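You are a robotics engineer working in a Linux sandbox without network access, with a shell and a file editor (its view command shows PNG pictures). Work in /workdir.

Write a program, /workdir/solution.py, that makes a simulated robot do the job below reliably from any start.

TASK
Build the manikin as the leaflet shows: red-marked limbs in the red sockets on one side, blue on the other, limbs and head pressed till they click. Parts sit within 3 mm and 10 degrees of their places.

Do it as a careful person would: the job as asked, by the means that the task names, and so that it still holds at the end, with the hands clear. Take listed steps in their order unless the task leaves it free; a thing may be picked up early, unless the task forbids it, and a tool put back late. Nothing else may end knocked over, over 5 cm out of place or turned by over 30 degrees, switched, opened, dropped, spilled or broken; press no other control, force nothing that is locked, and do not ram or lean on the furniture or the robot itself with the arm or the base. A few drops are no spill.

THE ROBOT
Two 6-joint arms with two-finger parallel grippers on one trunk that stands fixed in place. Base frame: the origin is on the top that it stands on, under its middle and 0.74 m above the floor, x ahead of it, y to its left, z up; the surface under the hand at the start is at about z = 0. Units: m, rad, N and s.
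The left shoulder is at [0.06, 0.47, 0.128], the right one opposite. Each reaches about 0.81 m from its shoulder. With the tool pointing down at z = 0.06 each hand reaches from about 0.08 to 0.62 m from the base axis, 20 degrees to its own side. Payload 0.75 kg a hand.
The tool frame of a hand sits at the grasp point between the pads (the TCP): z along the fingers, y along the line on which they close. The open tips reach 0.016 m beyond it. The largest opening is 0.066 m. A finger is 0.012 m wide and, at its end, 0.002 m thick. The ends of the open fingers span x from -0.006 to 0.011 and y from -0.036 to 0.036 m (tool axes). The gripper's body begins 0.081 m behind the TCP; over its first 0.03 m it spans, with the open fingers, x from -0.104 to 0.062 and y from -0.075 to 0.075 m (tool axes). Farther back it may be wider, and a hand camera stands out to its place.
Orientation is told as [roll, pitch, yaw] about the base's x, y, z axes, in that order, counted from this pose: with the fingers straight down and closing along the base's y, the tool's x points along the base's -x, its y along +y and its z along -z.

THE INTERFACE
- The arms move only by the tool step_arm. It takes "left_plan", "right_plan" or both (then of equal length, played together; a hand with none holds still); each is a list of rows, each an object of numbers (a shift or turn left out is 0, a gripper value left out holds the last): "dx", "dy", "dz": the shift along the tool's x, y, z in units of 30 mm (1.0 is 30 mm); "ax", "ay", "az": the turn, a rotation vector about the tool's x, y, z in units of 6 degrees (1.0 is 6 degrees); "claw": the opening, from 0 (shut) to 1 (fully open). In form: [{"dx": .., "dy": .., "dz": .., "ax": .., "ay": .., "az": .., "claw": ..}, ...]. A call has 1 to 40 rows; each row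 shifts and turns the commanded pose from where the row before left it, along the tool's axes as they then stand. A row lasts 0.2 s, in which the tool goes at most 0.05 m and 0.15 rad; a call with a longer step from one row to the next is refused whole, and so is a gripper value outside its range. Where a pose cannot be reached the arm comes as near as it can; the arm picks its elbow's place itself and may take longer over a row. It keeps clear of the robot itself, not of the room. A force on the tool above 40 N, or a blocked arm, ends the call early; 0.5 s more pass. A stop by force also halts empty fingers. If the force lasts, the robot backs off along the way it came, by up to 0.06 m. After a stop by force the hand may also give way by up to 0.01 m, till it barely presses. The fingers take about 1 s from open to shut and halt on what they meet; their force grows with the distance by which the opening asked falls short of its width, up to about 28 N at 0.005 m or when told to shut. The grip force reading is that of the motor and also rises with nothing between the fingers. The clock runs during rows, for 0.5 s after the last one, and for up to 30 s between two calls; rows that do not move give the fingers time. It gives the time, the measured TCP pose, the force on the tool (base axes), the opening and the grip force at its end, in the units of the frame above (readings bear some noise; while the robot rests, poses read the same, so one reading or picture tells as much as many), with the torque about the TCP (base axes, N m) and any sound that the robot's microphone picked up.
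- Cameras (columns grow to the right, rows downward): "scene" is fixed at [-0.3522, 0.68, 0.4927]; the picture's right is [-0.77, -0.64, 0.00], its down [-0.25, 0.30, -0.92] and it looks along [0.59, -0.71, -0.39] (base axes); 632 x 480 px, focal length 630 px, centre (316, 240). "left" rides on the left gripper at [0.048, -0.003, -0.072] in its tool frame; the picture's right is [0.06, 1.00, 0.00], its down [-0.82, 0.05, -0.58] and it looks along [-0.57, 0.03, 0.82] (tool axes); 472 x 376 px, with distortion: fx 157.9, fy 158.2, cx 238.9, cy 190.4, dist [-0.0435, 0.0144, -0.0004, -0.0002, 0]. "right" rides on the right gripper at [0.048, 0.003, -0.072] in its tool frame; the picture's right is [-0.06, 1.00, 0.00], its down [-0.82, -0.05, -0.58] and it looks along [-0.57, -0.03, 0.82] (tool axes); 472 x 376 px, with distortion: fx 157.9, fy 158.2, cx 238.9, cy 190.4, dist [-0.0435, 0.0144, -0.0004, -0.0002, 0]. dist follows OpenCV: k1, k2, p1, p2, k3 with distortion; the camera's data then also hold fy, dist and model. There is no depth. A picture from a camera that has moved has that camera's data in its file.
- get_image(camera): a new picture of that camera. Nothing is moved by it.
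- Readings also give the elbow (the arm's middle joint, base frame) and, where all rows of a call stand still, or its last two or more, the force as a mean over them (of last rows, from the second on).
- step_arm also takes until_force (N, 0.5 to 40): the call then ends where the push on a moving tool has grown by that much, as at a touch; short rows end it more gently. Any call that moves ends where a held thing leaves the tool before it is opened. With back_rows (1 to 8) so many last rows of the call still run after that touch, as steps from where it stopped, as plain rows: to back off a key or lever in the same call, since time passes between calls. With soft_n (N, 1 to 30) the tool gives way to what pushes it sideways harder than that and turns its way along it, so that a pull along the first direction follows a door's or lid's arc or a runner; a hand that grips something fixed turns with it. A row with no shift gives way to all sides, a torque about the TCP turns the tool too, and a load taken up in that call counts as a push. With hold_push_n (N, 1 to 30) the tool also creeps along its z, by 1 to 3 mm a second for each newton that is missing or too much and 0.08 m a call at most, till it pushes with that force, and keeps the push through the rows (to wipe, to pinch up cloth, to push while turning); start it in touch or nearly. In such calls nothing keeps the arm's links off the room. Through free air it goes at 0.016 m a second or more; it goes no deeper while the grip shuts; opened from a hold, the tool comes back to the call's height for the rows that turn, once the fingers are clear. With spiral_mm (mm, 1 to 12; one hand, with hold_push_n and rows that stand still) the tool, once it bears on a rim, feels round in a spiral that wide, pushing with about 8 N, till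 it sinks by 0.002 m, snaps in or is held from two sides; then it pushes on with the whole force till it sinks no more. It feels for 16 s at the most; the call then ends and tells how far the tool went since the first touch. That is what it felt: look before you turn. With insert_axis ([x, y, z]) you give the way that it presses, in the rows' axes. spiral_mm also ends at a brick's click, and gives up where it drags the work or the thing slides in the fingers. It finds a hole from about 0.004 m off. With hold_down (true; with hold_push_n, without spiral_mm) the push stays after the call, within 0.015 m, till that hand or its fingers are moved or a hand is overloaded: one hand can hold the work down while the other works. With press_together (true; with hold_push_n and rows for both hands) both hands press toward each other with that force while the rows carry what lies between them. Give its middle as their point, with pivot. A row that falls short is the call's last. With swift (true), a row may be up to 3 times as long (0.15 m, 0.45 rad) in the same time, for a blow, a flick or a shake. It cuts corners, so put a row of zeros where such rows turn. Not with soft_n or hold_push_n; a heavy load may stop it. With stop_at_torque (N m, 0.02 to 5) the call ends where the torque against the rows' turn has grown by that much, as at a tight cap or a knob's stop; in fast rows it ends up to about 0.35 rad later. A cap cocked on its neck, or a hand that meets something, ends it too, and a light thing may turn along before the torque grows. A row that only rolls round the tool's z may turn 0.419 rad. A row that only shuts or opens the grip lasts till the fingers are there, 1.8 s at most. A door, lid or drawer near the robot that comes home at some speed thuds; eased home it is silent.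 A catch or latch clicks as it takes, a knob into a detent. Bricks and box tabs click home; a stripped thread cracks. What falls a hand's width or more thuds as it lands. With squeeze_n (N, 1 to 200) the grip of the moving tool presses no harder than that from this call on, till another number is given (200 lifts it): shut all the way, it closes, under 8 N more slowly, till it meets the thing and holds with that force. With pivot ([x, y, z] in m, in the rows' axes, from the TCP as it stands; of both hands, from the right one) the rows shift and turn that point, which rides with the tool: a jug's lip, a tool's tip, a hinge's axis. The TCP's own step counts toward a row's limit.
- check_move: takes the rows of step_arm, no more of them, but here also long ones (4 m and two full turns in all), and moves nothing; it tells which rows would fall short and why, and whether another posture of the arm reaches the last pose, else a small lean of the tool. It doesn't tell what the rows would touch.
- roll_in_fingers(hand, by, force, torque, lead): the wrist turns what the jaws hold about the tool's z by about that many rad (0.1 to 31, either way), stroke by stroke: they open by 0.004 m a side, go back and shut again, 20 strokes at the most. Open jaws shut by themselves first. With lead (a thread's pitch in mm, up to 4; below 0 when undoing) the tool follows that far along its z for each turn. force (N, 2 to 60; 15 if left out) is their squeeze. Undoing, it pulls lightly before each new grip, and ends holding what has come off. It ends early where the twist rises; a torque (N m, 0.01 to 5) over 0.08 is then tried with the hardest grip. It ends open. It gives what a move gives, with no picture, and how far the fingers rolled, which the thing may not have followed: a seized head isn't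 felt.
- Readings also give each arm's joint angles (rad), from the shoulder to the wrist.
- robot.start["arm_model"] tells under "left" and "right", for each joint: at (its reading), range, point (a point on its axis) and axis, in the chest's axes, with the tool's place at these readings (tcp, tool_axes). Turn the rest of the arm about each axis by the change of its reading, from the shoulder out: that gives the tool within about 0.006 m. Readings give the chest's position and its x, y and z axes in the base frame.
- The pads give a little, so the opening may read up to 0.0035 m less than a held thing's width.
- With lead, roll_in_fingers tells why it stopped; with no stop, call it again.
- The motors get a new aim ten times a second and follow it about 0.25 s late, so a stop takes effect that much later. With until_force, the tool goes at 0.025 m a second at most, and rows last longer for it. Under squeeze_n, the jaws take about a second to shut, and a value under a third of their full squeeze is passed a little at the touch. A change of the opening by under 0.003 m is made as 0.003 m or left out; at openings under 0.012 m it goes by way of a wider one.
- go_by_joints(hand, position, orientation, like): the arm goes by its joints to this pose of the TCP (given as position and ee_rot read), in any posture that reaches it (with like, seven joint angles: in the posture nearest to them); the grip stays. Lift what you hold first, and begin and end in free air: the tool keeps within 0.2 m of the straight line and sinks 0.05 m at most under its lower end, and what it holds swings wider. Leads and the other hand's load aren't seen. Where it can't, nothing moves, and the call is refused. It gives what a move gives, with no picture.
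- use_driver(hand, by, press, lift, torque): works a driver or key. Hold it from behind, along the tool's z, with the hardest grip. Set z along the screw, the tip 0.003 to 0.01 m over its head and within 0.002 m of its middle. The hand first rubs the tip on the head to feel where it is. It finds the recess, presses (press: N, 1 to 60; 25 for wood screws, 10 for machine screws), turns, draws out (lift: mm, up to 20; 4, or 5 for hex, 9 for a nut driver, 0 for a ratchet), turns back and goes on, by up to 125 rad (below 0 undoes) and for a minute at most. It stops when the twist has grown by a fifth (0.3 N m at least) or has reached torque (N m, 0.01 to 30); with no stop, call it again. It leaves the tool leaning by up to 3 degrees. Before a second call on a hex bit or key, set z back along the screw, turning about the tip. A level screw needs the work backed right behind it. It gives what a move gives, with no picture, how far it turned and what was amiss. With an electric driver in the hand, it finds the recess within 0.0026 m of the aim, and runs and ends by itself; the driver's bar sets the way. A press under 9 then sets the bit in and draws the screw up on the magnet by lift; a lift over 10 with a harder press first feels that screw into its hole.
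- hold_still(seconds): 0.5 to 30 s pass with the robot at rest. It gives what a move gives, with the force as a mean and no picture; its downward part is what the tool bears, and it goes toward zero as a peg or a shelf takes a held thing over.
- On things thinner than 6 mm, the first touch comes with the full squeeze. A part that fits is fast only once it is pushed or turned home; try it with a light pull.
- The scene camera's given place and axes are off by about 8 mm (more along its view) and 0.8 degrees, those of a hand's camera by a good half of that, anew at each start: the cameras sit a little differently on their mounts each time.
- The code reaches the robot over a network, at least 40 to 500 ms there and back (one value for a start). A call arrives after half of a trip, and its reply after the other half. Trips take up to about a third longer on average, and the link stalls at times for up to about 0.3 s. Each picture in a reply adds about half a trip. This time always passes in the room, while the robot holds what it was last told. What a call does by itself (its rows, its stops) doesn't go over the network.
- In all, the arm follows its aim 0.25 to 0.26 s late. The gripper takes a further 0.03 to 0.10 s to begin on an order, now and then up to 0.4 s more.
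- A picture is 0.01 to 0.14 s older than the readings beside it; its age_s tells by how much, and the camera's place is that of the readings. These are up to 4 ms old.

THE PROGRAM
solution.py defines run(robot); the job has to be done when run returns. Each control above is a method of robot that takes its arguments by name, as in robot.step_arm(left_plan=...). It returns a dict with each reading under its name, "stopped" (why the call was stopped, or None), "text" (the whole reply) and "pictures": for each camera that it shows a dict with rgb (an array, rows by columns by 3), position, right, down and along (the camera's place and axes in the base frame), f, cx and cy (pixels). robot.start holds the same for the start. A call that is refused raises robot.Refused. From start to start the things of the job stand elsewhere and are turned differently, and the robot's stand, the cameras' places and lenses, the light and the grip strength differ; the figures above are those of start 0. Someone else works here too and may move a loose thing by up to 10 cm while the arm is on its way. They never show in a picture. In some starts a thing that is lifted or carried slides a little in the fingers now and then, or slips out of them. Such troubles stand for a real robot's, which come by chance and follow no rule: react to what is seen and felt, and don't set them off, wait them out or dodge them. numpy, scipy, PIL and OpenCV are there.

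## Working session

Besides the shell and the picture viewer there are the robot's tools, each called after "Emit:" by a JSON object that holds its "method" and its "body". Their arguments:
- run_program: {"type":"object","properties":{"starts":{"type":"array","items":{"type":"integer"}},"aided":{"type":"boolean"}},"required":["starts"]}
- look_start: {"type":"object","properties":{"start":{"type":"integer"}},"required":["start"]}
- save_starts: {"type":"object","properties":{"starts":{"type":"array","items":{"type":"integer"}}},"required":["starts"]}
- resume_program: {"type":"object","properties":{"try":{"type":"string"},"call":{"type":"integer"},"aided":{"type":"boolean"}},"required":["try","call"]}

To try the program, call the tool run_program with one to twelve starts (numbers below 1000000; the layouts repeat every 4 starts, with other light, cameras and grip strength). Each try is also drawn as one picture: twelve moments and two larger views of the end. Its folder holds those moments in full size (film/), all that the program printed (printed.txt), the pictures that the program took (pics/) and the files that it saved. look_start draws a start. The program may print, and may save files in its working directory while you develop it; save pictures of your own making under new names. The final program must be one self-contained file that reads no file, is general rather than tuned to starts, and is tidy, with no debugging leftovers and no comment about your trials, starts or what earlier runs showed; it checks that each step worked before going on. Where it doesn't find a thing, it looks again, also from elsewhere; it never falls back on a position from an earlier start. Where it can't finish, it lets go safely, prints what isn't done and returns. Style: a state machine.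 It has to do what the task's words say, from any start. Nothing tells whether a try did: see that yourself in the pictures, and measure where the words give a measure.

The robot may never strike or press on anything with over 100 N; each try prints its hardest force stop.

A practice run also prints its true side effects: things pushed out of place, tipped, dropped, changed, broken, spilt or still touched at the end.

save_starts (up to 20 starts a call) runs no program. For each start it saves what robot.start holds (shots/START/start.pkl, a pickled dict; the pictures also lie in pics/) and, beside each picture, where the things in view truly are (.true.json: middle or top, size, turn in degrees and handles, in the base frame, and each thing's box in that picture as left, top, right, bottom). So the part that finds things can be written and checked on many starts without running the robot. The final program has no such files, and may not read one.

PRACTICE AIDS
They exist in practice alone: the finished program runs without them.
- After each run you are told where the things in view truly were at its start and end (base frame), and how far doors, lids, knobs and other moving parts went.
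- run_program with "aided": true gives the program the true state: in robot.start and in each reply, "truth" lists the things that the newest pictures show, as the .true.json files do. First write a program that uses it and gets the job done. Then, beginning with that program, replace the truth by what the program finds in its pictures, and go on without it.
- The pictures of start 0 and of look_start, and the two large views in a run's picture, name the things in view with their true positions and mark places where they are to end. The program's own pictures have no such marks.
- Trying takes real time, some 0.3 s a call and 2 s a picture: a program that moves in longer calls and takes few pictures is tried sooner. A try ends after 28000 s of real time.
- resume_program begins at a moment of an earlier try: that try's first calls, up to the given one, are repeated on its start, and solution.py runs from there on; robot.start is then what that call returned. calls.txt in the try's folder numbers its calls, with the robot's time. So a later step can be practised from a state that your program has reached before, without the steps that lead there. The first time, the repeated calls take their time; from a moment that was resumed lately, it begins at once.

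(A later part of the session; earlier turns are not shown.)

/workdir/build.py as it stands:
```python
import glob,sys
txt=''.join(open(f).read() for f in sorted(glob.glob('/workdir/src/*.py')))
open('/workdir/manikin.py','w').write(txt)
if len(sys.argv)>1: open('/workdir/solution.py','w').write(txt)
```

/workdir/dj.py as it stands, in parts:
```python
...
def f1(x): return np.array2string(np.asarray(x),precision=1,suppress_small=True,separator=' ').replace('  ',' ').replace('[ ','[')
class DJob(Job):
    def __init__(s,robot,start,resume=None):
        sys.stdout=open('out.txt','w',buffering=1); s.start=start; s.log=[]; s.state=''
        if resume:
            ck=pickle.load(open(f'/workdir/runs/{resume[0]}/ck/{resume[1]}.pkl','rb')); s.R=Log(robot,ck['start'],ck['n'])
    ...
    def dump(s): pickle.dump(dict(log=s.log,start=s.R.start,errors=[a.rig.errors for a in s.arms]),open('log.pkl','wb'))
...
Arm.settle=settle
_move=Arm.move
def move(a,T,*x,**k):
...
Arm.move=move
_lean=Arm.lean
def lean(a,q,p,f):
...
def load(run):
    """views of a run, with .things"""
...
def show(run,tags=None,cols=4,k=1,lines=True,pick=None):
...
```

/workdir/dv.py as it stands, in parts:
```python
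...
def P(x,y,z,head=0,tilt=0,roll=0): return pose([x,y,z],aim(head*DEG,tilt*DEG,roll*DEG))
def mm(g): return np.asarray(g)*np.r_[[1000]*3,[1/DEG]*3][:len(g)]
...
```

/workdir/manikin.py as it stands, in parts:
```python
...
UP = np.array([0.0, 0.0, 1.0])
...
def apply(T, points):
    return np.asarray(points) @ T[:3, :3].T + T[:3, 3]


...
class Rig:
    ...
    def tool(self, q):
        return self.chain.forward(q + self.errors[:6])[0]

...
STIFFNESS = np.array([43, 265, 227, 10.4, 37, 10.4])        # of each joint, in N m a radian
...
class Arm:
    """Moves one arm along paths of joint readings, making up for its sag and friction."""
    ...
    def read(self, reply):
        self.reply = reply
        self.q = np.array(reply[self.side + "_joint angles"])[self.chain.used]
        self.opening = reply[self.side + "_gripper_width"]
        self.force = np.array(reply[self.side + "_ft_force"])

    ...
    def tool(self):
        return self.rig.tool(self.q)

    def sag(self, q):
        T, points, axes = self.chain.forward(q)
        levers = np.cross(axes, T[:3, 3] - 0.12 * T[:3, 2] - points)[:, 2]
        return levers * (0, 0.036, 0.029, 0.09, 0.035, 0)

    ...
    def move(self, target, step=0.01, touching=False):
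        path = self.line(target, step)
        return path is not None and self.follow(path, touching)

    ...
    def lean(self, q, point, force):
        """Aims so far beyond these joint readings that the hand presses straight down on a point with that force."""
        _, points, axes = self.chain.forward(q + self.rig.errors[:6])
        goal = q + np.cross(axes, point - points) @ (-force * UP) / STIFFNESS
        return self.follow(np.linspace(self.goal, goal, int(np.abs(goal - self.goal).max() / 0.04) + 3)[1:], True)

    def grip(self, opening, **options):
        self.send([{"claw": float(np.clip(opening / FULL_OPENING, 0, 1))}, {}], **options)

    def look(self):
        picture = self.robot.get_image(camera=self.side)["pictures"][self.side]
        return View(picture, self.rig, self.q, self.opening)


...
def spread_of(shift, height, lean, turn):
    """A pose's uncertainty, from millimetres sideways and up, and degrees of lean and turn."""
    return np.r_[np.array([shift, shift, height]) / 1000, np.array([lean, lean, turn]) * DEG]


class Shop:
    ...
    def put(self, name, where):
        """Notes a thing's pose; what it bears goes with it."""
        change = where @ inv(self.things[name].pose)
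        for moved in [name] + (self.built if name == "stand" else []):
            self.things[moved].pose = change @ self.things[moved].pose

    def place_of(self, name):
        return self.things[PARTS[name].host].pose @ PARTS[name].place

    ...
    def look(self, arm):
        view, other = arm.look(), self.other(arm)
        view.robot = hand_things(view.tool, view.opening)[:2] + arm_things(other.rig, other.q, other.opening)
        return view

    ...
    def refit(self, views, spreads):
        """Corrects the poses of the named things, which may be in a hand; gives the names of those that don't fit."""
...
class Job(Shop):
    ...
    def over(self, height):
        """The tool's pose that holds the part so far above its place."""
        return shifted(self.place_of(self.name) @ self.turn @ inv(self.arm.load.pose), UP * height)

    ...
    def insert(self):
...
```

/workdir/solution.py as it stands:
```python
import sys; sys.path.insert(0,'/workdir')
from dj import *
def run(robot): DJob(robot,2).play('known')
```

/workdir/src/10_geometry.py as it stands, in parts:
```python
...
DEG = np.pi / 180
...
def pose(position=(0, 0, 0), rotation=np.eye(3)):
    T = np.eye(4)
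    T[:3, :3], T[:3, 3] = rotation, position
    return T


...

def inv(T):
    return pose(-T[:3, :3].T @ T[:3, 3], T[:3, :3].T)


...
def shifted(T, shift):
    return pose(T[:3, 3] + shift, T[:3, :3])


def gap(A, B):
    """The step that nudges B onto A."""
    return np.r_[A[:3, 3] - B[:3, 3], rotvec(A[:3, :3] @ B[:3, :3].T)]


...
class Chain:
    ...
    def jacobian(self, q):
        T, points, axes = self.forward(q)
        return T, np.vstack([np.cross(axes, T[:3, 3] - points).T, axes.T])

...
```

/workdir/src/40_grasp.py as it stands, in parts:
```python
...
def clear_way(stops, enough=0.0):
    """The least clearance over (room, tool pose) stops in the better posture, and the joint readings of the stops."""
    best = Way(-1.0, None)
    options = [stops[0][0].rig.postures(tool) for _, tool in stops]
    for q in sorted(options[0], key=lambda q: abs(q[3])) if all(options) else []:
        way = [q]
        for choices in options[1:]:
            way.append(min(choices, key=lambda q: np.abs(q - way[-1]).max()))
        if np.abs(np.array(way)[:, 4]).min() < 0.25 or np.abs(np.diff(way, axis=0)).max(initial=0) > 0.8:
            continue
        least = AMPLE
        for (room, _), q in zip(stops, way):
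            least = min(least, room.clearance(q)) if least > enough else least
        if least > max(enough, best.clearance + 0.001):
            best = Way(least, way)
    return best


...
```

```bash
cd /workdir && sed -i 's/np.abs(np.array(way)\[:, 4\]).min() < 0.25/np.abs(np.array(way)[:, 4]).min() < 0.15/' src/40_grasp.py && python3 build.py
```

```text
(no output)
```

Emit:
{"method": "run_program", "body": {"starts": [2], "aided": true}}

```text
start 2: the program ran to its end; ended at 674 s after 391 calls; force stops 0; side effects: mk head is still touched; picture: runs/013_start2/film.png
truly, at the start (base frame, m): manikin stand middle [0.24, -0.018, 0.149], turned -97.0 degrees; manikin pelvis middle [0.111, -0.026, 0.016], turned -107.0 degrees; manikin waist ball middle [0.105, 0.062, 0.009], turned -103.0 degrees; manikin chest middle [0.016, 0.186, 0.029], turned -102.0 degrees; manikin neck middle [0.025, -0.164, 0.008], turned -94.0 degrees; straight manikin leg middle [0.206, 0.203, 0.084], turned -107.0 degrees; bent manikin leg middle [0.232, -0.179, 0.084], turned -103.0 degrees; raised manikin arm middle [0.242, 0.313, 0.15], turned -107.0 degrees; hanging manikin arm middle [0.197, -0.297, 0.07], turned -103.0 degrees; manikin head middle [0.032, -0.23, 0.02], turned -91.0 degrees; limb holder middle [0.222, 0.245, 0.053], turned -107.0 degrees; limb holder middle [0.218, -0.235, 0.053], turned -103.0 degrees; leaflet middle [0.443, 0.067, 0.133], turned -92.0 degrees
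truly, at the end (base frame, m): manikin stand middle [0.24, -0.017, 0.149], turned -97.0 degrees; manikin pelvis middle [0.24, -0.017, 0.177], turned -96.0 degrees; manikin waist ball middle [0.24, -0.017, 0.202], turned -39.0 degrees; manikin chest middle [0.24, -0.017, 0.24], turned -93.0 degrees; manikin neck middle [0.24, -0.017, 0.277], turned 83.0 degrees; straight manikin leg middle [0.236, 0.002, 0.084], turned -97.0 degrees; bent manikin leg middle [0.227, -0.041, 0.084], turned -98.0 degrees; raised manikin arm middle [0.242, 0.314, 0.15], turned -108.0 degrees; hanging manikin arm middle [0.197, -0.297, 0.07], turned -103.0 degrees; manikin head middle [0.24, -0.017, 0.304], turned 97.0 degrees; leaflet middle [0.443, 0.067, 0.133], turned -92.0 degrees; limb holder middle [0.218, -0.235, 0.053], turned -103.0 degrees; limb holder middle [0.22, 0.246, 0.053], turned -108.0 degrees
```

```bash
cd /workdir; grep -v "^#.*\(carry\|choose\|take\)" runs/013_start2/out.txt | awk '/^#.* reach/{r=1;print;next} /^#/{r=0} !r' | cut -c1-170 | awk 'NR<=48 || /^#/ || /lean|snap|stopped|TROUBLE/' | head -150
```

```text
#0 known  t0 real0  
    move #1 r [-0.4 0.  0.4 0.  0.2 0.1] F [-7.8 -0.3 -7. ] w66.1 
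    move #2 l [0.5 -0. -0.3 -0.  0.1 0. ] F [-8.9 -0.6 -5.9] w66.1 
#2 reach red leg t4 real4 w66.1 left h-50 t52 c6 q[0.5 0.2 1.9 0.7 1.6 -2.3]
#14 align red leg t29 real24 w16.5 
    move #15 l [0.2 -0.7 1.3 -0.2 0.1 0. ] F [-4.  4.7 1.7] w16.5 
   fit red leg 16,19,22 0.39/471 [-1. -0.6 -1.6 -0.8 0.7 -1. ] vs truth [0.6 1. -0.5] yaw 0 tilt 1.3/1
   fit stand 16,19,22 0.31/833 [0.1 1.6 -0.1 0.  0. -0.1] vs truth [0.1 1.6 -0.6] yaw -0 tilt 0.0/0
#22 insert red leg t47 real47 w16.5 off [3.4 -0.7 21.8 -0.6 -1.1 -0.9]
    settle 2 [-0.5 0.7 -2.3 0.2 -0.  0.1]
    settle 6 [0.9 -0.9 -0.8 -0.5 -0. -0.1]
    move #31 l [1.4 -0.8 2.3 -0.4 -0.2 0. ] F [2.2 -1.8 1.6] w16.5 
    move #32 l [-0.4 -0.2 2.2 -0.2 -0.1 0.1] F [2. -2.2 3.3] w16.5 
    move #33 l [-0. -0.4 2.7 -0.  0.  0.1] F [0.1 1.3 3.1] w16.5 
    move #34 l [0.1 -0.3 3. -0.2 -0.2 0.1] F [1.1 0.3 3.4] w16.5 
#34 press red leg t62 real62 w16.5 off [0.5 0.4 3.  0.2 -0.1 0.1]
    lean #35 8 [-0.2 2.3 -1.2 0.9 -3.6 -1.8] F [-1.3 -2.6 14.7] M [-0.53, 0.43, -0.04] w16.2
      #36 t65 l  F [0.5, -6.9, 19.4] w 0.0165 heard: snap
    lean #36 11 [0.6 2.6 -2.7 1.3 -5. -2.4] F [0.5 -6.9 19.4] M [-0.36, 0.56, 0.09] w16.5
#36 release red leg t65 real65 w16.5 off [-5.1 7.5 -0.  5.  1.8 -2.3]
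    lean #37 0 [-0.4 0.  0.1 0.4 -0.1 0.1] F [-3.2 3.5 -6.4] M [0.11, 0.05, 0.15] w16.5
    move #39 l [-0.2 -0. -3.1 0.4 0.3 -0.3] F [0.7 -1.2 -5.2] w23.5 
#39 check red leg t71 real70 w23.5 
   fit red leg 40,41 0.41/268 [0.8 -0.3 1.  0.1 -0.3 0.5] vs truth [0.2 0.7 -0.3] yaw 0 tilt 0.3/0
   fit stand 40,41 0.30/527 [0.3 0.1 -0.1 0. -0.  0. ] vs truth [0.4 0.7 -0.7] yaw -0 tilt 0.0/0
#41 reach blue leg t71 real73 w66.1 right h72 t60 c10 q[1.6 0.4 1.7 -0.8 1.8 2.2]
#56 align blue leg t103 real96 w17.1 
    move #57 r [-0.5 2.7 1.5 0.7 -0.1 0.1] F [0.1 1.9 3. ] w17.1 
   fit blue leg 58,62,65 0.40/267 [0.1 -2. -0. -0. -0.4 0.8] vs truth [-0.3 1.2 0.4] yaw -0 tilt 0.8/0
   fit stand 58,62,65 0.24/858 [-0.4 -1. -0. -0.  0. -0.3] vs truth [-0. -0.3 -0.7] yaw -0 tilt 0.0/0
#65 insert blue leg t117 real112 w17.1 off [-2.6 0. 23.4 0.4 0.7 1.3]
    settle 2 [0.8 -1.2 -1.1 -0.1 -0.1 -0.3]
    settle 6 [-0.7 0.7 0.2 0.2 0.2 0.1]
    move #74 r [-0.2 1.5 3.8 0.7 -0.1 0. ] F [0.5 4.1 2.7] w17.1 
    move #75 r [-0.5 1.8 6.2 0.9 -0.4 0.1] F [-0.5 -4.7 4.6] w17.1 
    move #76 r [-0.9 1.5 -3.2 -0.2 -0.1 0.3] F [-0.2 0.6 -5.9] w17.1 
#76 align blue leg t132 real127 w17.1 
    move #77 r [-0.9 1.5 -3.2 -0.2 -0.1 0.3] F [-0.3 1.2 -5.6] w17.1 
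   fit blue leg 78,81,84 0.47/273 [0.7 0.3 0.6 0.2 0.2 0.9] vs truth [0.1 -0.1 -2.6] yaw 1 tilt 0.2/0
   fit stand 78,81,84 0.25/844 [-0.1 0.2 -0. -0. -0.  0.1] vs truth [-0.2 -0.1 -0.8] yaw -0 tilt 0.0/0
#84 insert blue leg t137 real134 w17.1 off [-1.4 -0.1 19.6 -0.2 -0.  1. ]
    settle 2 [-0.1 0.  4.3 0.6 0. -0.2]
    settle 4 [0.3 0.2 -0.5 0.1 -0.1 -0.1]
    move #91 r [-0.1 0.7 2.4 0.4 0.2 -0.1] F [1.4 0.2 0.2] w17.1 
    move #92 r [0.1 0.2 4.6 0.6 -0.1 -0.2] F [0.1 3. 3.9] w17.1 
    move #93 r [0.4 0.1 8.7 0.6 -0.2 -0.2] F [-0.1 3.4 8.2] w17.1 
    move #94 r [-0.2 1.2 -1.6 -0.5 0.2 -0.1] F [0.9 3.2 -5. ] w17.1 
#94 align blue leg t151 real149 w17.1 
#102 insert blue leg t157 real157 w17.1 off [-0.4 -0.4 20.3 0.2 -0.5 -1.2]
#111 press blue leg t169 real170 w17.1 off [-0.6 0.4 1.7 -0.1 0.2 -0.3]
      #112 t171 r  F [3.8, 0.4, 20.0] w 0.0171 heard: snap
    lean #112 8 [0.4 -1.2 -1.7 1.9 2.7 -1.7] F [3.8 0.4 20. ] M [-0.15, -0.42, 0.09] w17.1
#112 release blue leg t171 real172 w17.1 off [-1.4 -3.7 -0.7 -3.1 1.7 -2. ]
    lean #113 0 [0.5 -0. -0.3 0.1 0.2 -0.1] F [-0.6 -11.6 -4.7] M [0.11, -0.01, 0.43] w17.1
#115 check blue leg t176 real176 w23.2 
#117 reach pelvis t176 real178 w23.2 right h180 t54 c5 q[1.6 0.1 2.5 0.6 -0.4 -0.4]
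#132 align pelvis t218 real209 w37.4 
#140 insert pelvis t232 real224 w37.4 off [1.2 -1.2 144.2  0.7 -0.8  0.3]
#157 release pelvis t262 real253 w37.4 off [-0.1 0.7 -1.5 -0.2 -0. -0. ]
    lean #158 0 [-0.  0.4 -0.5 0.5 0.1 0.1] F [-1.5 -0.3 6.4] M [-0.02, -0.02, -0.09] w37.4
#160 check pelvis t266 real256 w44.4 
#162 reach waist t266 real258 w65.8 left h-60 t50 c2 q[1.  0.5 1.8 0.9 1.3 -2.2]
#176 align waist t303 real284 w32.2 
#185 insert waist t318 real297 w32.2 off [0.1 -1.1 113.9  0.9  1.  0.4]
#201 release waist t343 real322 w32.2 off [1.2 -1.9 3.8 -0.3 -0.8 -0.2]
    lean #202 0 [-0.  0. -0. -0. -0.1 -0.1] F [-3.3 5.7 -1. ] M [0.0, -0.06, 0.08] w32.2
#204 check waist t348 real325 w39.1 
#206 reach chest t348 real327 w39.1 left h0 t29 c10 q[1.7 -0.5 2.6 0.1 0.5 -0.1]
#220 align chest t382 real351 w41.2 
#228 insert chest t396 real366 w41.2 off [-1.6 1.6 88.2 -0.7 1.1 0.1]
#238 release chest t414 real386 w41.2 off [-0.4 -1.2 2.1 -0.3 -0.2 -0. ]
    lean #239 0 [0.1 -0.1 0.3 -0.1 -0.  0. ] F [4.5 -11.1 -0.2] M [-0.18, -0.07, 0.12] w41.2
#241 check chest t419 real391 w47.0 
#243 reach neck t419 real393 w66.1 right h-15 t20 c2 q[1.6 0.2 1.9 0.1 1.4 -2.8]
#259 align neck t460 real422 w18.0 
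#269 insert neck t481 real442 w18.0 off [0.7 1.2 33.1 -0.2 1.1 0.2]
#281 release neck t497 real458 w18.0 off [1.4 -0.3 -1.2 0.1 0.3 0.1]
    lean #282 0 [0.9 -0.3 0.1 -0.2 0.1 -0.1] F [-5.8 -11.6 -7.1] M [0.15, -0.04, -0.03] w18.0
#284 check neck t502 real463 w24.9 
#286 reach head t502 real465 w24.9 right h-15 t20 c10 q[1.6 0.  2.1 0.1 1.3 -2.9]
#299 align head t540 real493 w29.9 
#307 insert head t554 real521 w29.9 off [-0.5 -0.8 19.9 0.4 1.4 -0.5]
#313 align head t564 real538 w29.9 
#321 insert head t575 real560 w29.9 off [-4.2 -0.8 31.2 -1.5 0.2 -0.3]
#329 align head t586 real581 w29.9 
#337 insert head t598 real602 w29.9 off [-3.8 -0.7 29.8 -0.2 0.1 -0.5]
#349 align head t614 real630 w29.9 
#357 insert head t625 real653 w29.9 off [-2.1 0.1 28.  0.4 -0.9 0.5]
#368 align head t640 real681 w29.9 
#376 insert head t651 real702 w29.9 off [-0.5 -1.1 49.1 -0.6 -2.2 0.1]
      #378 t656 r  F [-0.1, -5.2, 8.9] w 0.0261 heard: snap
#383 align head t663 real727 w26.1 
TROUBLE the head or its place does not show
```

```bash
cd /workdir && awk '/^#286/{r=1} r' runs/013_start2/out.txt | cut -c1-150 | head -60;  python3 -c "
import dj; dj.show('013_start2',[59,62,65,78,81,84,229,241,300,303,306,307,314,317,320,321,384,387,390,391],cols=4)"
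```

```text
#286 choose neck t502 real464 w24.9 
#286 reach head t502 real465 w24.9 right h-15 t20 c10 q[1.6 0.  2.1 0.1 1.3 -2.9]
    move #291 r [-0.7 -1.5 -1.2 -0.2 -0.  0.4] F [-0.1 1.3 2.7] w51.0 
   fit head 292 0.58/52 [-1.  1.3 0.7 0.1 -0.1 0.1] vs truth [-1.  1.3 0.7] yaw 0 tilt 0.1/0
    move #293 r [-0.4 0.8 -0.7 0.2 0.2 -0.1] F [1.2 3.4 2.1] w51.0 
   fit head 292,294 0.61/127 [-0.2 0.3 0.4 0.2 0.  0.5] vs truth [-1.2 1.5 1.1] yaw 1 tilt 0.3/0
    settle 0 [-0.2 0.6 -1.2 -0.  0.2 -0.6]
#294 take head t524 real477 w51.0 
    move #296 r [0.1 0.8 -0.4 0. -0.2 0.2] F [0.2 0.1 -5.8] w29.9 
   fit head 297 0.52/71 [-0.1 0.  0.6 0. -0.3 0.4] vs truth [-0.7 1.9 1.2] yaw 1 tilt 0.7/0
#297 carry head t529 real481 w29.9 
#299 align head t540 real493 w29.9 
    move #300 r [0.  1.4 -3.7 -0.3 -0.  0.1] F [3.5 6. 7.1] w29.9 
   fit head 301,304,307 0.30/154 [0.6 -1.7 -0.4 -1.1 0.2 -0.6] vs truth [3.1 1.8 0.2] yaw 0 tilt 1.4/1
   fit stand 301,304,307 0.32/352 [-0.3 -0.1 0. -0.  0. -0. ] vs truth [1.1 0.7 -0.2] yaw -0 tilt 0.4/0
#307 insert head t554 real521 w29.9 off [-0.5 -0.8 19.9 0.4 1.4 -0.5]
    settle 0 [1.  0.3 -0.1 -1.4 0.2 -0.5]
    settle 2 [0.4 -0. -0.3 0.5 0. -0. ]
    move #310 r [0.6 -0.6 1.2 0.  0.1 -0.1] F [4.2 13.8 8.7] w29.9 
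    move #311 r [1.1 -1.  2.8 0.2 -0.1 -0.2] F [5.1 14.2 8.7] w29.9 
    move #312 r [0.9 -1.3 7.  0.8 -0.4 -0.2] F [5.1 11.9 10.9] w29.9 
    move #313 r [1. -3.3 5.9 0.2 -0.4 -0.2] F [-4.4 -11.7 -8.6] w29.9 
#313 align head t564 real538 w29.9 
    move #314 r [0.8 -3.7 5.8 0.1 -0.3 -0.2] F [-3.6 -10.4 -8.4] w29.9 
   fit head 315,318,321 0.33/156 [0.4 -0.1 1.2 -0.1 -1.1 -0.1] vs truth [2.  1. -0.8] yaw 0 tilt 1.5/3
   fit stand 315,318,321 0.32/343 [0.1 0.3 -0.1 -0.  0.  0. ] vs truth [1.2 1. -0.4] yaw -0 tilt 1.0/0
#321 insert head t575 real560 w29.9 off [-4.2 -0.8 31.2 -1.5 0.2 -0.3]
    settle 2 [0.5 -0. -2. -0.3 -0.1 -0.1]
    settle 2 [0.6 -0.3 -0.6 -0.1 0.2 0.1]
    move #326 r [0.8 -0.7 1.6 0.1 0.1 -0.2] F [6.7 14.3 8.6] w29.9 
    move #327 r [1.5 -0.7 3.8 0.3 -0.1 -0.4] F [5.4 13.1 10.2] w29.9 
    move #328 r [1.2 -1.1 7.3 0.7 -0.3 -0.4] F [5.5 12.3 11.9] w29.9 
    move #329 r [1.3 -3.5 5.7 0.4 -0.5 -0.5] F [-5.3 -12.2 -11.2] w29.9 
#329 align head t586 real581 w29.9 
    move #330 r [1.3 -3.5 5.7 0.4 -0.5 -0.5] F [-5.2 -12.6 -10. ] w29.9 
   fit head 331,334,337 0.30/150 [-0.1 -0.8 -0.1 -0.5 0.3 0. ] vs truth [1.5 1. -0.3] yaw 0 tilt 0.2/2
   fit stand 331,334,337 0.34/329 [0.2 -0.4 0.5 0.  0.  0. ] vs truth [1.4 0.7 -0. ] yaw -0 tilt 2.6/0
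#337 insert head t598 real602 w29.9 off [-3.8 -0.7 29.8 -0.2 0.1 -0.5]
    settle 2 [0.2 0.6 -2. -0.3 -0.1 0.2]
    settle 6 [0. -0.8 0.7 -0. -0.1 -0.1]
    move #346 r [0.1 0.4 0.4 -0.1 0.1 -0.2] F [3.9 10.3 9. ] w29.9 
    move #347 r [0.5 -0.2 3.3 0.5 0.  0.1] F [4.9 11.8 10.8] w29.9 
    move #348 r [-0.1 -0.5 6.7 1.1 -0.1 0.1] F [5. 10.4 10.1] w29.9 
    move #349 r [0.4 -1.9 3.3 0.1 0.2 0.3] F [-5.7 -12.8 -10.9] w29.9 
#349 align head t614 real630 w29.9 
    move #350 r [0.4 -1.9 3.3 0.1 0.2 0.3] F [-5.9 -12.1 -10. ] w29.9 
   fit head 351,354,357 0.31/146 [-0.4 -0.3 -1.  0.7 0.3 0.3] vs truth [1.5 0.2 -2. ] yaw 0 tilt 1.0/3
   fit stand 351,354,357 0.32/264 [-0.3 -0.  1.9 -0. -0.  0.1] vs truth [1.1 0.6 1.2] yaw -0 tilt 6.2/0
#357 insert head t625 real653 w29.9 off [-2.1 0.1 28.  0.4 -0.9 0.5]
    settle 1 [-0.  0.8 -1.7 -0.1 0. -0.2]
    settle 6 [-4.2 0.4 1.6 0.1 0.5 0.4]
    move #365 r [-1.4 0.5 2.2 0.3 -0.4 0.2] F [3.1 9.9 6.3] w29.9 
    move #366 r [-1.2 0.4 5.1 0.7 -0.6 0.2] F [4.2 11.3 10.1] w29.9 
    move #367 r [-0.5 -0.5 9.8 1.3 -0.9 0. ] F [2.5 10.9 12. ] w29.9 
    move #368 r [0.2 -1.1 3.7 0.5 -0.7 0. ] F [-5.3 -12.4 -9.9] w29.9 
#368 align head t640 real681 w29.9 
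    move #369 r [0.2 -1.1 3.7 0.5 -0.7 0. ] F [-6.1 -11.4 -9.7] w29.9 
   fit head 370,373,376 0.30/152 [-0.  1.6 1.3 1.8 0.4 0.1] vs truth [1.5 0.6 -0.9] yaw 1 tilt 2.3/3
   fit stand 370,373,376 0.23/145 [-0.7 1. -2.3 0. -0.  0. ] vs truth [0.4 1.6 -5.5] yaw -0 tilt 15.2/0
#376 insert head t651 real702 w29.9 off [-0.5 -1.1 49.1 -0.6 -2.2 0.1]
```

View /workdir/v/m.png

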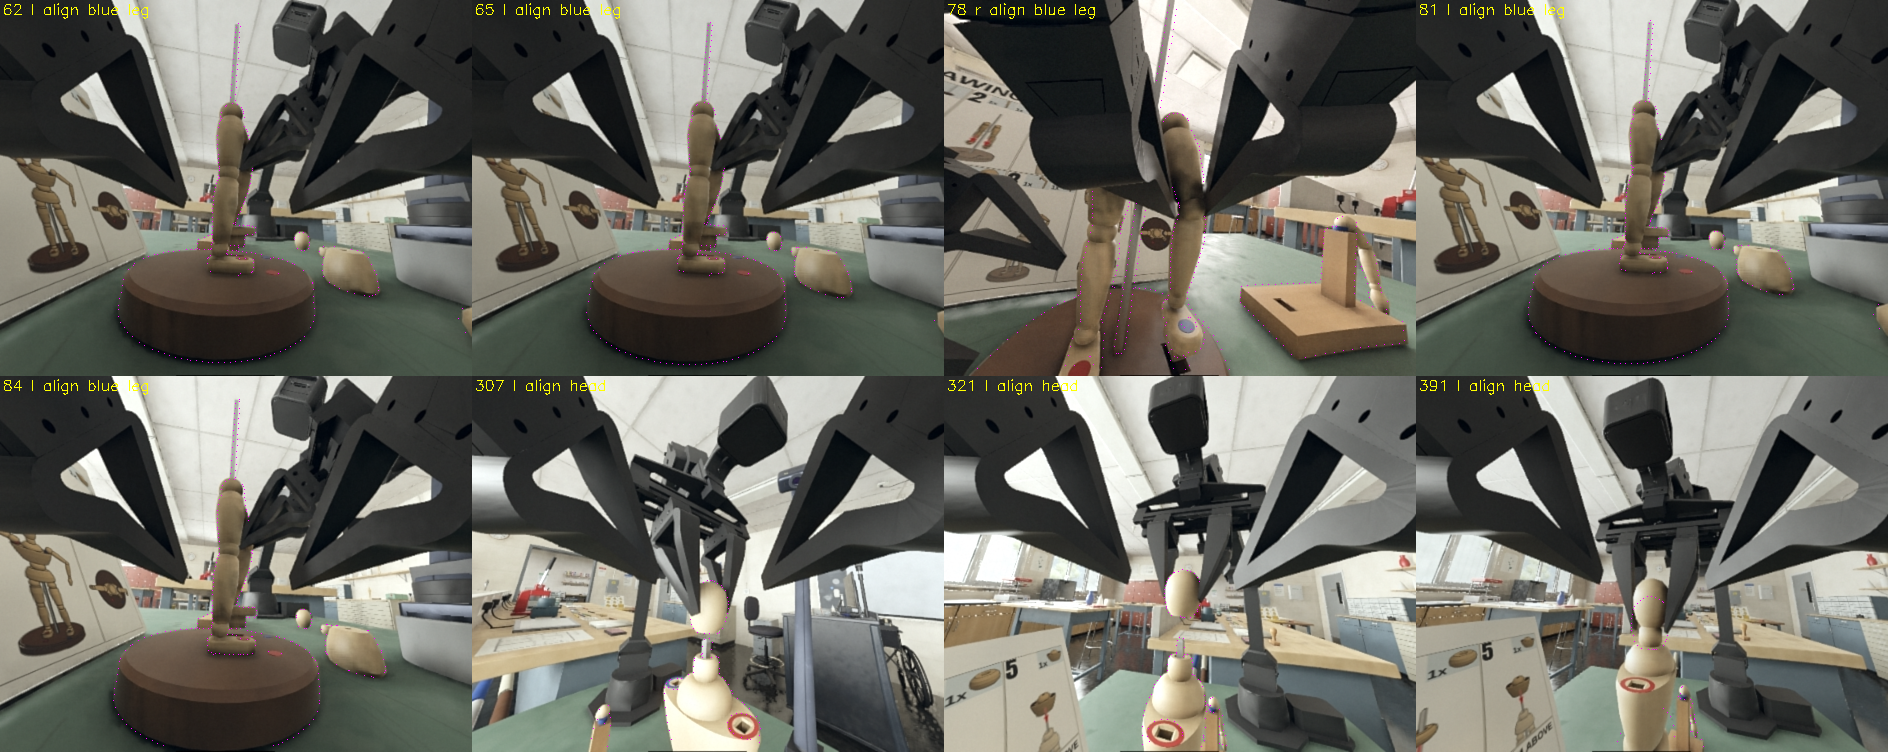

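```bash
cd /workdir && python3 - <<'E'
s=open('src/50_shop.py').read()
s=s.replace("""        change = where @ inv(self.things[name].pose)
        for moved in [name] + (self.built if name == "stand" else []):
            self.things[moved].pose = change @ self.things[moved].pose
""","""        change = where @ inv(self.things[name].pose)
        for borne in self.built if name == "stand" else []:
            self.things[borne].pose = change @ self.things[borne].pose
        self.things[name].pose = where
""")
open('src/50_shop.py','w').write(s)
s=open('src/10_geometry.py').read()
s=s.replace("""def inv(T):
    return pose(-T[:3, :3].T @ T[:3, 3], T[:3, :3].T)
""","""def inv(T):
    return np.linalg.inv(T)
""")
open('src/10_geometry.py','w').write(s)
E
python3 build.py; cat > solution.py <<'E'
import sys; sys.path.insert(0,'/workdir')
from dj import *
import manikin
def run(robot):
    j=DJob(robot,2,('013_start2',65)); a=j.arm; P=j.place_of(j.name); rng=np.random.default_rng(0); R=j.part.rise
    Arm.move=dj_move; Arm.lean=dj_lean
    def off(): return mm(gap(inv(P)@a.tool@a.load.pose,pose()))
    def at(h,o): return shifted(j.over(h),P[:3,:3]@np.r_[o,0])
    def tau():
        T,J=a.chain.jacobian(a.q); return J.T@np.r_[a.force,a.reply[a.side+'_moment']]
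    D=[]
    for k in range(22):
        o=rng.uniform(-.0018,.0018,2) if k>1 else np.array([.005,.005])*(1-2*k)
        a.move(at(R+.005,o),.005,touching=True); a.move(at(R+.005,o)); a.move(at(R+.002,o),.004)
        e0=off(); a.move(at(R-.003,o),.003,touching=True); e1=off(); a.move(at(R-.007,o),.003,touching=True); e2=off(); s=''
        if e2[2]>10.5:
            q=a.q
            for f in (3,6,9,12)[:4 if k<2 else 3]:
                a.lean(q,P[:3,3],f); D.append((a.goal-a.q+a.lag,tau())); s+=' f%d %s F%.0f'%(f,f1(off()[:3]),a.force[2])
                if off()[2]<8: break
            a.lean(a.q,P[:3,3],0)
        print(k,f1(o*1000),'|',f1(e0[:3]),f1(e1[:3]),f1(e2),s)
        if a.clicks>j.clicks+1: break
        if k%4==3:
            a.move(at(R+.008,o),.005,touching=True); j.refit([j.look(a)],{j.name:spread_of(1,1,2,2)})
    for d,t in D: print(d/DEG,t)
    pickle.dump(D,open('K.pkl','wb')); j.dump()
E
sed -i 's/^_move=Arm.move/_move=dj_move=Arm.move/; s/^_lean=Arm.lean/_lean=dj_lean=Arm.lean/' dj.py
```

```text
(no output)
```

Emit:
{"method": "resume_program", "body": {"try": "013_start2", "call": 65, "aided": true}}

```text
start 2: the program ran to its end; ended at 328 s after 135 calls; force stops 0; side effects: mk leg blue is still touched; picture: runs/014_start2/film.png
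truly, at the start (base frame, m): manikin stand middle [0.24, -0.018, 0.149], turned -97.0 degrees; manikin pelvis middle [0.111, -0.026, 0.016], turned -107.0 degrees; manikin waist ball middle [0.105, 0.062, 0.009], turned -103.0 degrees; manikin chest middle [0.016, 0.186, 0.029], turned -102.0 degrees; manikin neck middle [0.025, -0.164, 0.008], turned -94.0 degrees; straight manikin leg middle [0.206, 0.203, 0.084], turned -107.0 degrees; bent manikin leg middle [0.232, -0.179, 0.084], turned -103.0 degrees; raised manikin arm middle [0.242, 0.313, 0.15], turned -107.0 degrees; hanging manikin arm middle [0.197, -0.297, 0.07], turned -103.0 degrees; manikin head middle [0.032, -0.23, 0.02], turned -91.0 degrees; limb holder middle [0.222, 0.245, 0.053], turned -107.0 degrees; limb holder middle [0.218, -0.235, 0.053], turned -103.0 degrees; leaflet middle [0.443, 0.067, 0.133], turned -92.0 degrees
truly, at the end (base frame, m): manikin stand middle [0.24, -0.017, 0.149], turned -97.0 degrees; manikin pelvis middle [0.111, -0.026, 0.016], turned -107.0 degrees; manikin waist ball middle [0.105, 0.062, 0.009], turned -103.0 degrees; manikin chest middle [0.016, 0.186, 0.029], turned -102.0 degrees; manikin neck middle [0.025, -0.164, 0.008], turned -94.0 degrees; straight manikin leg middle [0.236, 0.002, 0.084], turned -97.0 degrees; bent manikin leg middle [0.221, -0.043, 0.094], turned -97.0 degrees; raised manikin arm middle [0.242, 0.314, 0.15], turned -108.0 degrees; hanging manikin arm middle [0.197, -0.297, 0.07], turned -103.0 degrees; manikin head middle [0.032, -0.23, 0.02], turned -91.0 degrees; leaflet middle [0.443, 0.067, 0.133], turned -92.0 degrees; limb holder middle [0.22, 0.246, 0.053], turned -108.0 degrees; limb holder middle [0.218, -0.235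, 0.053], turned -103.0 degrees
```

```bash
cd /workdir && cut -c1-230 runs/014_start2/out.txt
```

```text
0 [5. 5.] | [6.3 5.2 12.7] [4.1 6.3 12.4] [3.5 6.5 12.3 0.1 0.6 -0.2]  f3 [3.1 4.7 11.6] F5 f6 [2.5 2.7 11.5] F13 f9 [2.3 -1.3 11.2] F19 f12 [-1.5 -8.6 10.7] F25
1 [-5. -5.] | [-5.6 -4.2 14. ] [-4.2 -6.3 8.5] [-5.3 -6.5 7.6 0.3 0.3 0.2] 
2 [0.5 -0.8] | [3.2 -0.3 14.1] [0.9 -0.4 13.5] [-1.1 -0.4 10.7 0.  1. -0.4]  f3 [-0.4 -2.9 9. ] F3 f6 [-2.4 -7.8 8.3] F12 f9 [-4.8 -24.4  3.5] F14
3 [-1.7 -1.7] | [-1.5 -0.2 14.3] [0.7 0. 9.5] [0.5 -0.1 5.6 0.2 -0.5 -0.2] 
   fit blue leg 96 0.11/184 [4.2 3.8 0.4 2.5 -3.4 0.4] vs truth [-3.9 2.3 -7. ] yaw -0 tilt 3.7/28
4 [1.1 1.5] | [2.7 1. 11.7] [-0.1 1.1 10. ] [0.3 1.1 8.4 0.  0.6 -0.2] 
5 [0.4 0.8] | [-2.2 1.8 20.1] [1. 0.1 9. ] [0.5 -0.4 3.8 -0.1 0.2 0.2] 
6 [0.2 1.6] | [-1.9 0.1 14.2] [0.6 3.4 10.2] [-0.  2.2 8.7 -0.1 0.4 0. ] 
7 [1.1 -1.8] | [-1.6 -2.2 20.3] [-0.8 -3.7 9.5] [0.3 -3.  5.6 0.  0.4 0.2] 
   fit blue leg 118 0.13/162 [3.1 -2.8 1.2 -1.7 -2.3 -0. ] vs truth [-4.3 0.7 -6.9] yaw -1 tilt 3.3/28
8 [1.3 -1.7] | [0.9 -3.3 13.8] [2.1 -0.4 9.9] [1.9 -0.4 9. -0.1 0.3 -0.2] 
9 [0.8 -1.2] | [0.7 0.9 16.1] [-1.5 -1.4 13. ] [-0.6 -2.5 8.  0.2 0.4 0.2] 
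10 [1.3 0.1] | [1.8 -0.4 13.9] [-1.5 0.8 14.9] [-1.9 1.6 11.  0.1 1.3 -0.1]  f3 [-1.3 -5.3 4.5] F-2
11 [-0.7 -0.3] | [-2.6 0.2 19.9] [-0. -1.  7.9] [0.5 -1.2 4.6 -0. -0.1 0.1] 
   fit blue leg 142 0.12/165 [3. -3.3 1.4 -2.1 -1.9 -0.3] vs truth [-4.2 0.1 -6.5] yaw -1 tilt 3.7/28
12 [-1.7 -1.4] | [-1.2 -2.1 13.6] [-4.4 -3.7 12. ] [-5.9 -3.5 10.2 -0.2 1.4 -0.1] 
13 [0.6 0.5] | [2.2 0.1 13.7] [1.1 1.3 13.3] [-1.9 1.7 11.3 0.2 0.9 -0. ]  f3 [-0.2 -5.5 4.5] F-1
14 [0.4 -0.4] | [-0.3 0.1 17. ] [0.4 -0.3 9.8] [1.6 -1.2 4.7 -0.1 0.2 0.1] 
15 [1.8 1.7] | [2.6 3. 15.6] [-1.  1.7 14.2] [-1.7 1.3 10.1 -0.3 1. -0.1] 
   fit blue leg 166 0.13/168 [1.6 -0.2 0.8 -0.2 -1.2 -0.3] vs truth [-5.  1. -6.8] yaw -1 tilt 1.0/28
16 [0.7 0.5] | [1.1 0.5 13.4] [-0.2 0.6 12.9] [-0.4 -0.5 8.7 -0.3 0.4 0.1] 
17 [0.7 -0.4] | [1.8 -0.8 12.1] [0.7 -0.4 10.5] [-0. -1.2 8.7 -0.1 0.4 0.2] 
18 [-1.3 0.8] | [-1.5 2.6 15.4] [-1.  1.6 10.6] [-2.2 0.8 7.8 -0.2 0.5 -0.3] 
19 [0.1 -0.7] | [1.1 -0.9 13.8] [0.1 -0.3 9.5] [-0.5 0.2 6.  0.4 0.7 0.2] 
   fit blue leg 188 0.13/170 [2.6 -0.2 1.3 -0.2 -2. -0.2] vs truth [-5.  1. -7.5] yaw -0 tilt 2.4/28
20 [-0.1 1.4] | [-1.  2.1 17.9] [-0.7 2.3 9.9] [0.5 2.2 3.7 -0.2 -0. -0.3] 
21 [1.6 -0.5] | [1.8 -1.9 14.8] [-0.8 -1.5 13.2] [-1.1 -2.4 11. -0.1 1.  0.1]  f3 [-0. -12.1  3.9] F-1
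[-0.08  0.29  0.49  1.66 -0.65  0.06] [-0.12 -2.18 -0.85 -0.98  0.67  0.07]
[ 0.32  1.36  0.83  2.61 -0.72  0.05] [-0.48 -5.32 -2.93 -2.53  0.71  0.04]
[ 0.44  1.96  1.34  3.6  -1.2  -0.07] [-0.79 -8.08 -3.56 -3.31  1.88  0.13]
[ 0.32  2.64  2.02  4.26 -1.1  -0.13] [ -0.52 -11.07  -5.14  -4.06   2.28   0.21]
[ 0.09  0.35  0.72  1.17 -0.61  0.28] [-0.47 -1.2  -0.4  -0.78  0.28 -0.08]
[ 0.09  1.31  1.09  2.2  -0.7  -0.23] [ 1.17 -4.99 -4.01 -2.44 -0.39  0.  ]
[-0.82  1.9   1.34  2.08 -0.57 -0.28] [ 1.86 -5.95 -3.69 -2.05  0.49  0.07]
[-0.25  0.09  0.38  0.53 -0.09 -0.16] [ 1.95  0.83 -2.1  -0.37 -2.34 -0.09]
[-0.14  0.3   0.22  0.24 -0.21  0.14] [ 0.76  0.44 -0.03  0.1  -0.13  0.06]
[ 0.14  0.13  0.45  0.12 -0.16  0.16] [ 0.67  0.67 -0.86 -0.23 -1.14 -0.07]
```

```bash
cd /workdir && cat > solution.py <<'E'
import sys; sys.path.insert(0,'/workdir')
from dj import *
import manikin
def run(robot):
    sys.stdout=open('out.txt','w',buffering=1); manikin.STIFFNESS[:]=(100,240,150,55,80,50)
    Arm.move=dj_move; Arm.lean=dj_lean; a=Arm(robot,'right'); D=[]; rng=np.random.default_rng(0)
    def rec():
        T,J=a.chain.jacobian(a.q); D.append((a.goal+a.sag(a.goal)+a.lag-a.q-a.sag(a.q),J.T@np.r_[a.force,a.reply[a.side+'_moment']],a.q))
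    a.move(shifted(a.tool,UP*.12),.03); a.move(P(.42,-.45,.3,0,30),.03); a.grip(0)
    for h,t in((0,45),(60,45),(-60,45)):
        T=P(.42,-.5,.05,h,t); a.move(T,.03); a.move(shifted(T,-UP*.015))
        for z in range(20,70,4):
            a.move(shifted(T,-UP*z/1000),.004,touching=True)
            if a.force[2]>10: break
        q=a.q; p=apply(a.tool,(.008,0,.016))
        for f in(6,12,18,24,18,12,6,12,24,6):
            a.lean(q,p,f); rec(); print(h,f,f1(mm(gap(a.tool,a.rig.tool(q)))),a.force,a.reply['right_moment'])
        a.lean(a.q,p,0); a.move(shifted(T,UP*.03))
    d,t,_=map(np.array,zip(*D))
    for i in range(6):
        A=np.c_[d[:,i],np.kron(np.eye(3),np.ones((10,1)))]; x=np.linalg.lstsq(A,-t[:,i],rcond=None)[0]; print(i,x,np.std(A@x+t[:,i]),np.std(d[:,i])/DEG)
E
```

```text
(no output)
```

Emit:
{"method": "run_program", "body": {"starts": [2,7]}}

```text
start 2: the program ran to its end; ended at 91 s after 54 calls; force stops 0; side effects: none; picture: runs/015_start2/film.png
truly, at the start (base frame, m): manikin stand middle [0.24, -0.018, 0.149], turned -97.0 degrees; manikin pelvis middle [0.111, -0.026, 0.016], turned -107.0 degrees; manikin waist ball middle [0.105, 0.062, 0.009], turned -103.0 degrees; manikin chest middle [0.016, 0.186, 0.029], turned -102.0 degrees; manikin neck middle [0.025, -0.164, 0.008], turned -94.0 degrees; straight manikin leg middle [0.206, 0.203, 0.084], turned -107.0 degrees; bent manikin leg middle [0.232, -0.179, 0.084], turned -103.0 degrees; raised manikin arm middle [0.242, 0.313, 0.15], turned -107.0 degrees; hanging manikin arm middle [0.197, -0.297, 0.07], turned -103.0 degrees; manikin head middle [0.032, -0.23, 0.02], turned -91.0 degrees; limb holder middle [0.222, 0.245, 0.053], turned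 -107.0 degrees; limb holder middle [0.218, -0.235, 0.053], turned -103.0 degrees; leaflet middle [0.443, 0.067, 0.133], turned -92.0 degrees
truly, at the end (base frame, m): manikin stand middle [0.24, -0.018, 0.149], turned -97.0 degrees; manikin pelvis middle [0.111, -0.026, 0.016], turned -107.0 degrees; manikin waist ball middle [0.105, 0.062, 0.009], turned -103.0 degrees; manikin chest middle [0.016, 0.186, 0.029], turned -102.0 degrees; manikin neck middle [0.025, -0.164, 0.008], turned -94.0 degrees; straight manikin leg middle [0.206, 0.203, 0.084], turned -107.0 degrees; bent manikin leg middle [0.232, -0.179, 0.084], turned -103.0 degrees; raised manikin arm middle [0.242, 0.313, 0.15], turned -107.0 degrees; hanging manikin arm middle [0.197, -0.297, 0.07], turned -103.0 degrees; manikin head middle [0.032, -0.23, 0.02], turned -91.0 degrees; limb holder middle [0.222, 0.245, 0.053], turned -107.0 degrees; limb holder middle [0.218, -0.235, 0.053], turned -103.0 degrees; leaflet middle [0.443, 0.067, 0.133], turned -92.0 degrees

start 7: the program ran to its end; ended at 93 s after 51 calls; force stops 0; side effects: none; picture: runs/015_start7/film.png
truly, at the start (base frame, m): manikin stand middle [0.282, 0.024, 0.149], turned -93.0 degrees; manikin pelvis middle [0.166, -0.008, 0.016], turned -77.0 degrees; manikin waist ball middle [0.108, 0.078, 0.009], turned -115.0 degrees; manikin chest middle [0.154, 0.269, 0.029], turned -79.0 degrees; manikin neck middle [0.164, -0.104, 0.008], turned -115.0 degrees; straight manikin leg middle [0.316, 0.171, 0.084], turned -56.0 degrees; bent manikin leg middle [0.287, -0.147, 0.084], turned -114.0 degrees; raised manikin arm middle [0.254, 0.268, 0.15], turned -56.0 degrees; hanging manikin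 arm middle [0.231, -0.256, 0.07], turned -114.0 degrees; manikin head middle [0.152, -0.272, 0.02], turned -74.0 degrees; leaflet middle [0.509, 0.065, 0.133], turned -87.0 degrees; limb holder middle [0.293, 0.209, 0.053], turned -56.0 degrees; limb holder middle [0.262, -0.198, 0.053], turned -114.0 degrees
truly, at the end (base frame, m): manikin stand middle [0.282, 0.024, 0.149], turned -93.0 degrees; manikin pelvis middle [0.166, -0.008, 0.016], turned -77.0 degrees; manikin waist ball middle [0.108, 0.078, 0.009], turned -115.0 degrees; manikin chest middle [0.154, 0.269, 0.029], turned -79.0 degrees; manikin neck middle [0.164, -0.104, 0.008], turned -115.0 degrees; straight manikin leg middle [0.316, 0.171, 0.084], turned -56.0 degrees; bent manikin leg middle [0.287, -0.147, 0.084], turned -114.0 degrees; raised manikin arm middle [0.254, 0.268, 0.15], turned -56.0 degrees; hanging manikin arm middle [0.231, -0.256, 0.07], turned -114.0 degrees; manikin head middle [0.152, -0.272, 0.02], turned -74.0 degrees; leaflet middle [0.509, 0.065, 0.133], turned -87.0 degrees; limb holder middle [0.293, 0.209, 0.053], turned -56.0 degrees; limb holder middle [0.262, -0.198, 0.053], turned -114.0 degrees
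```

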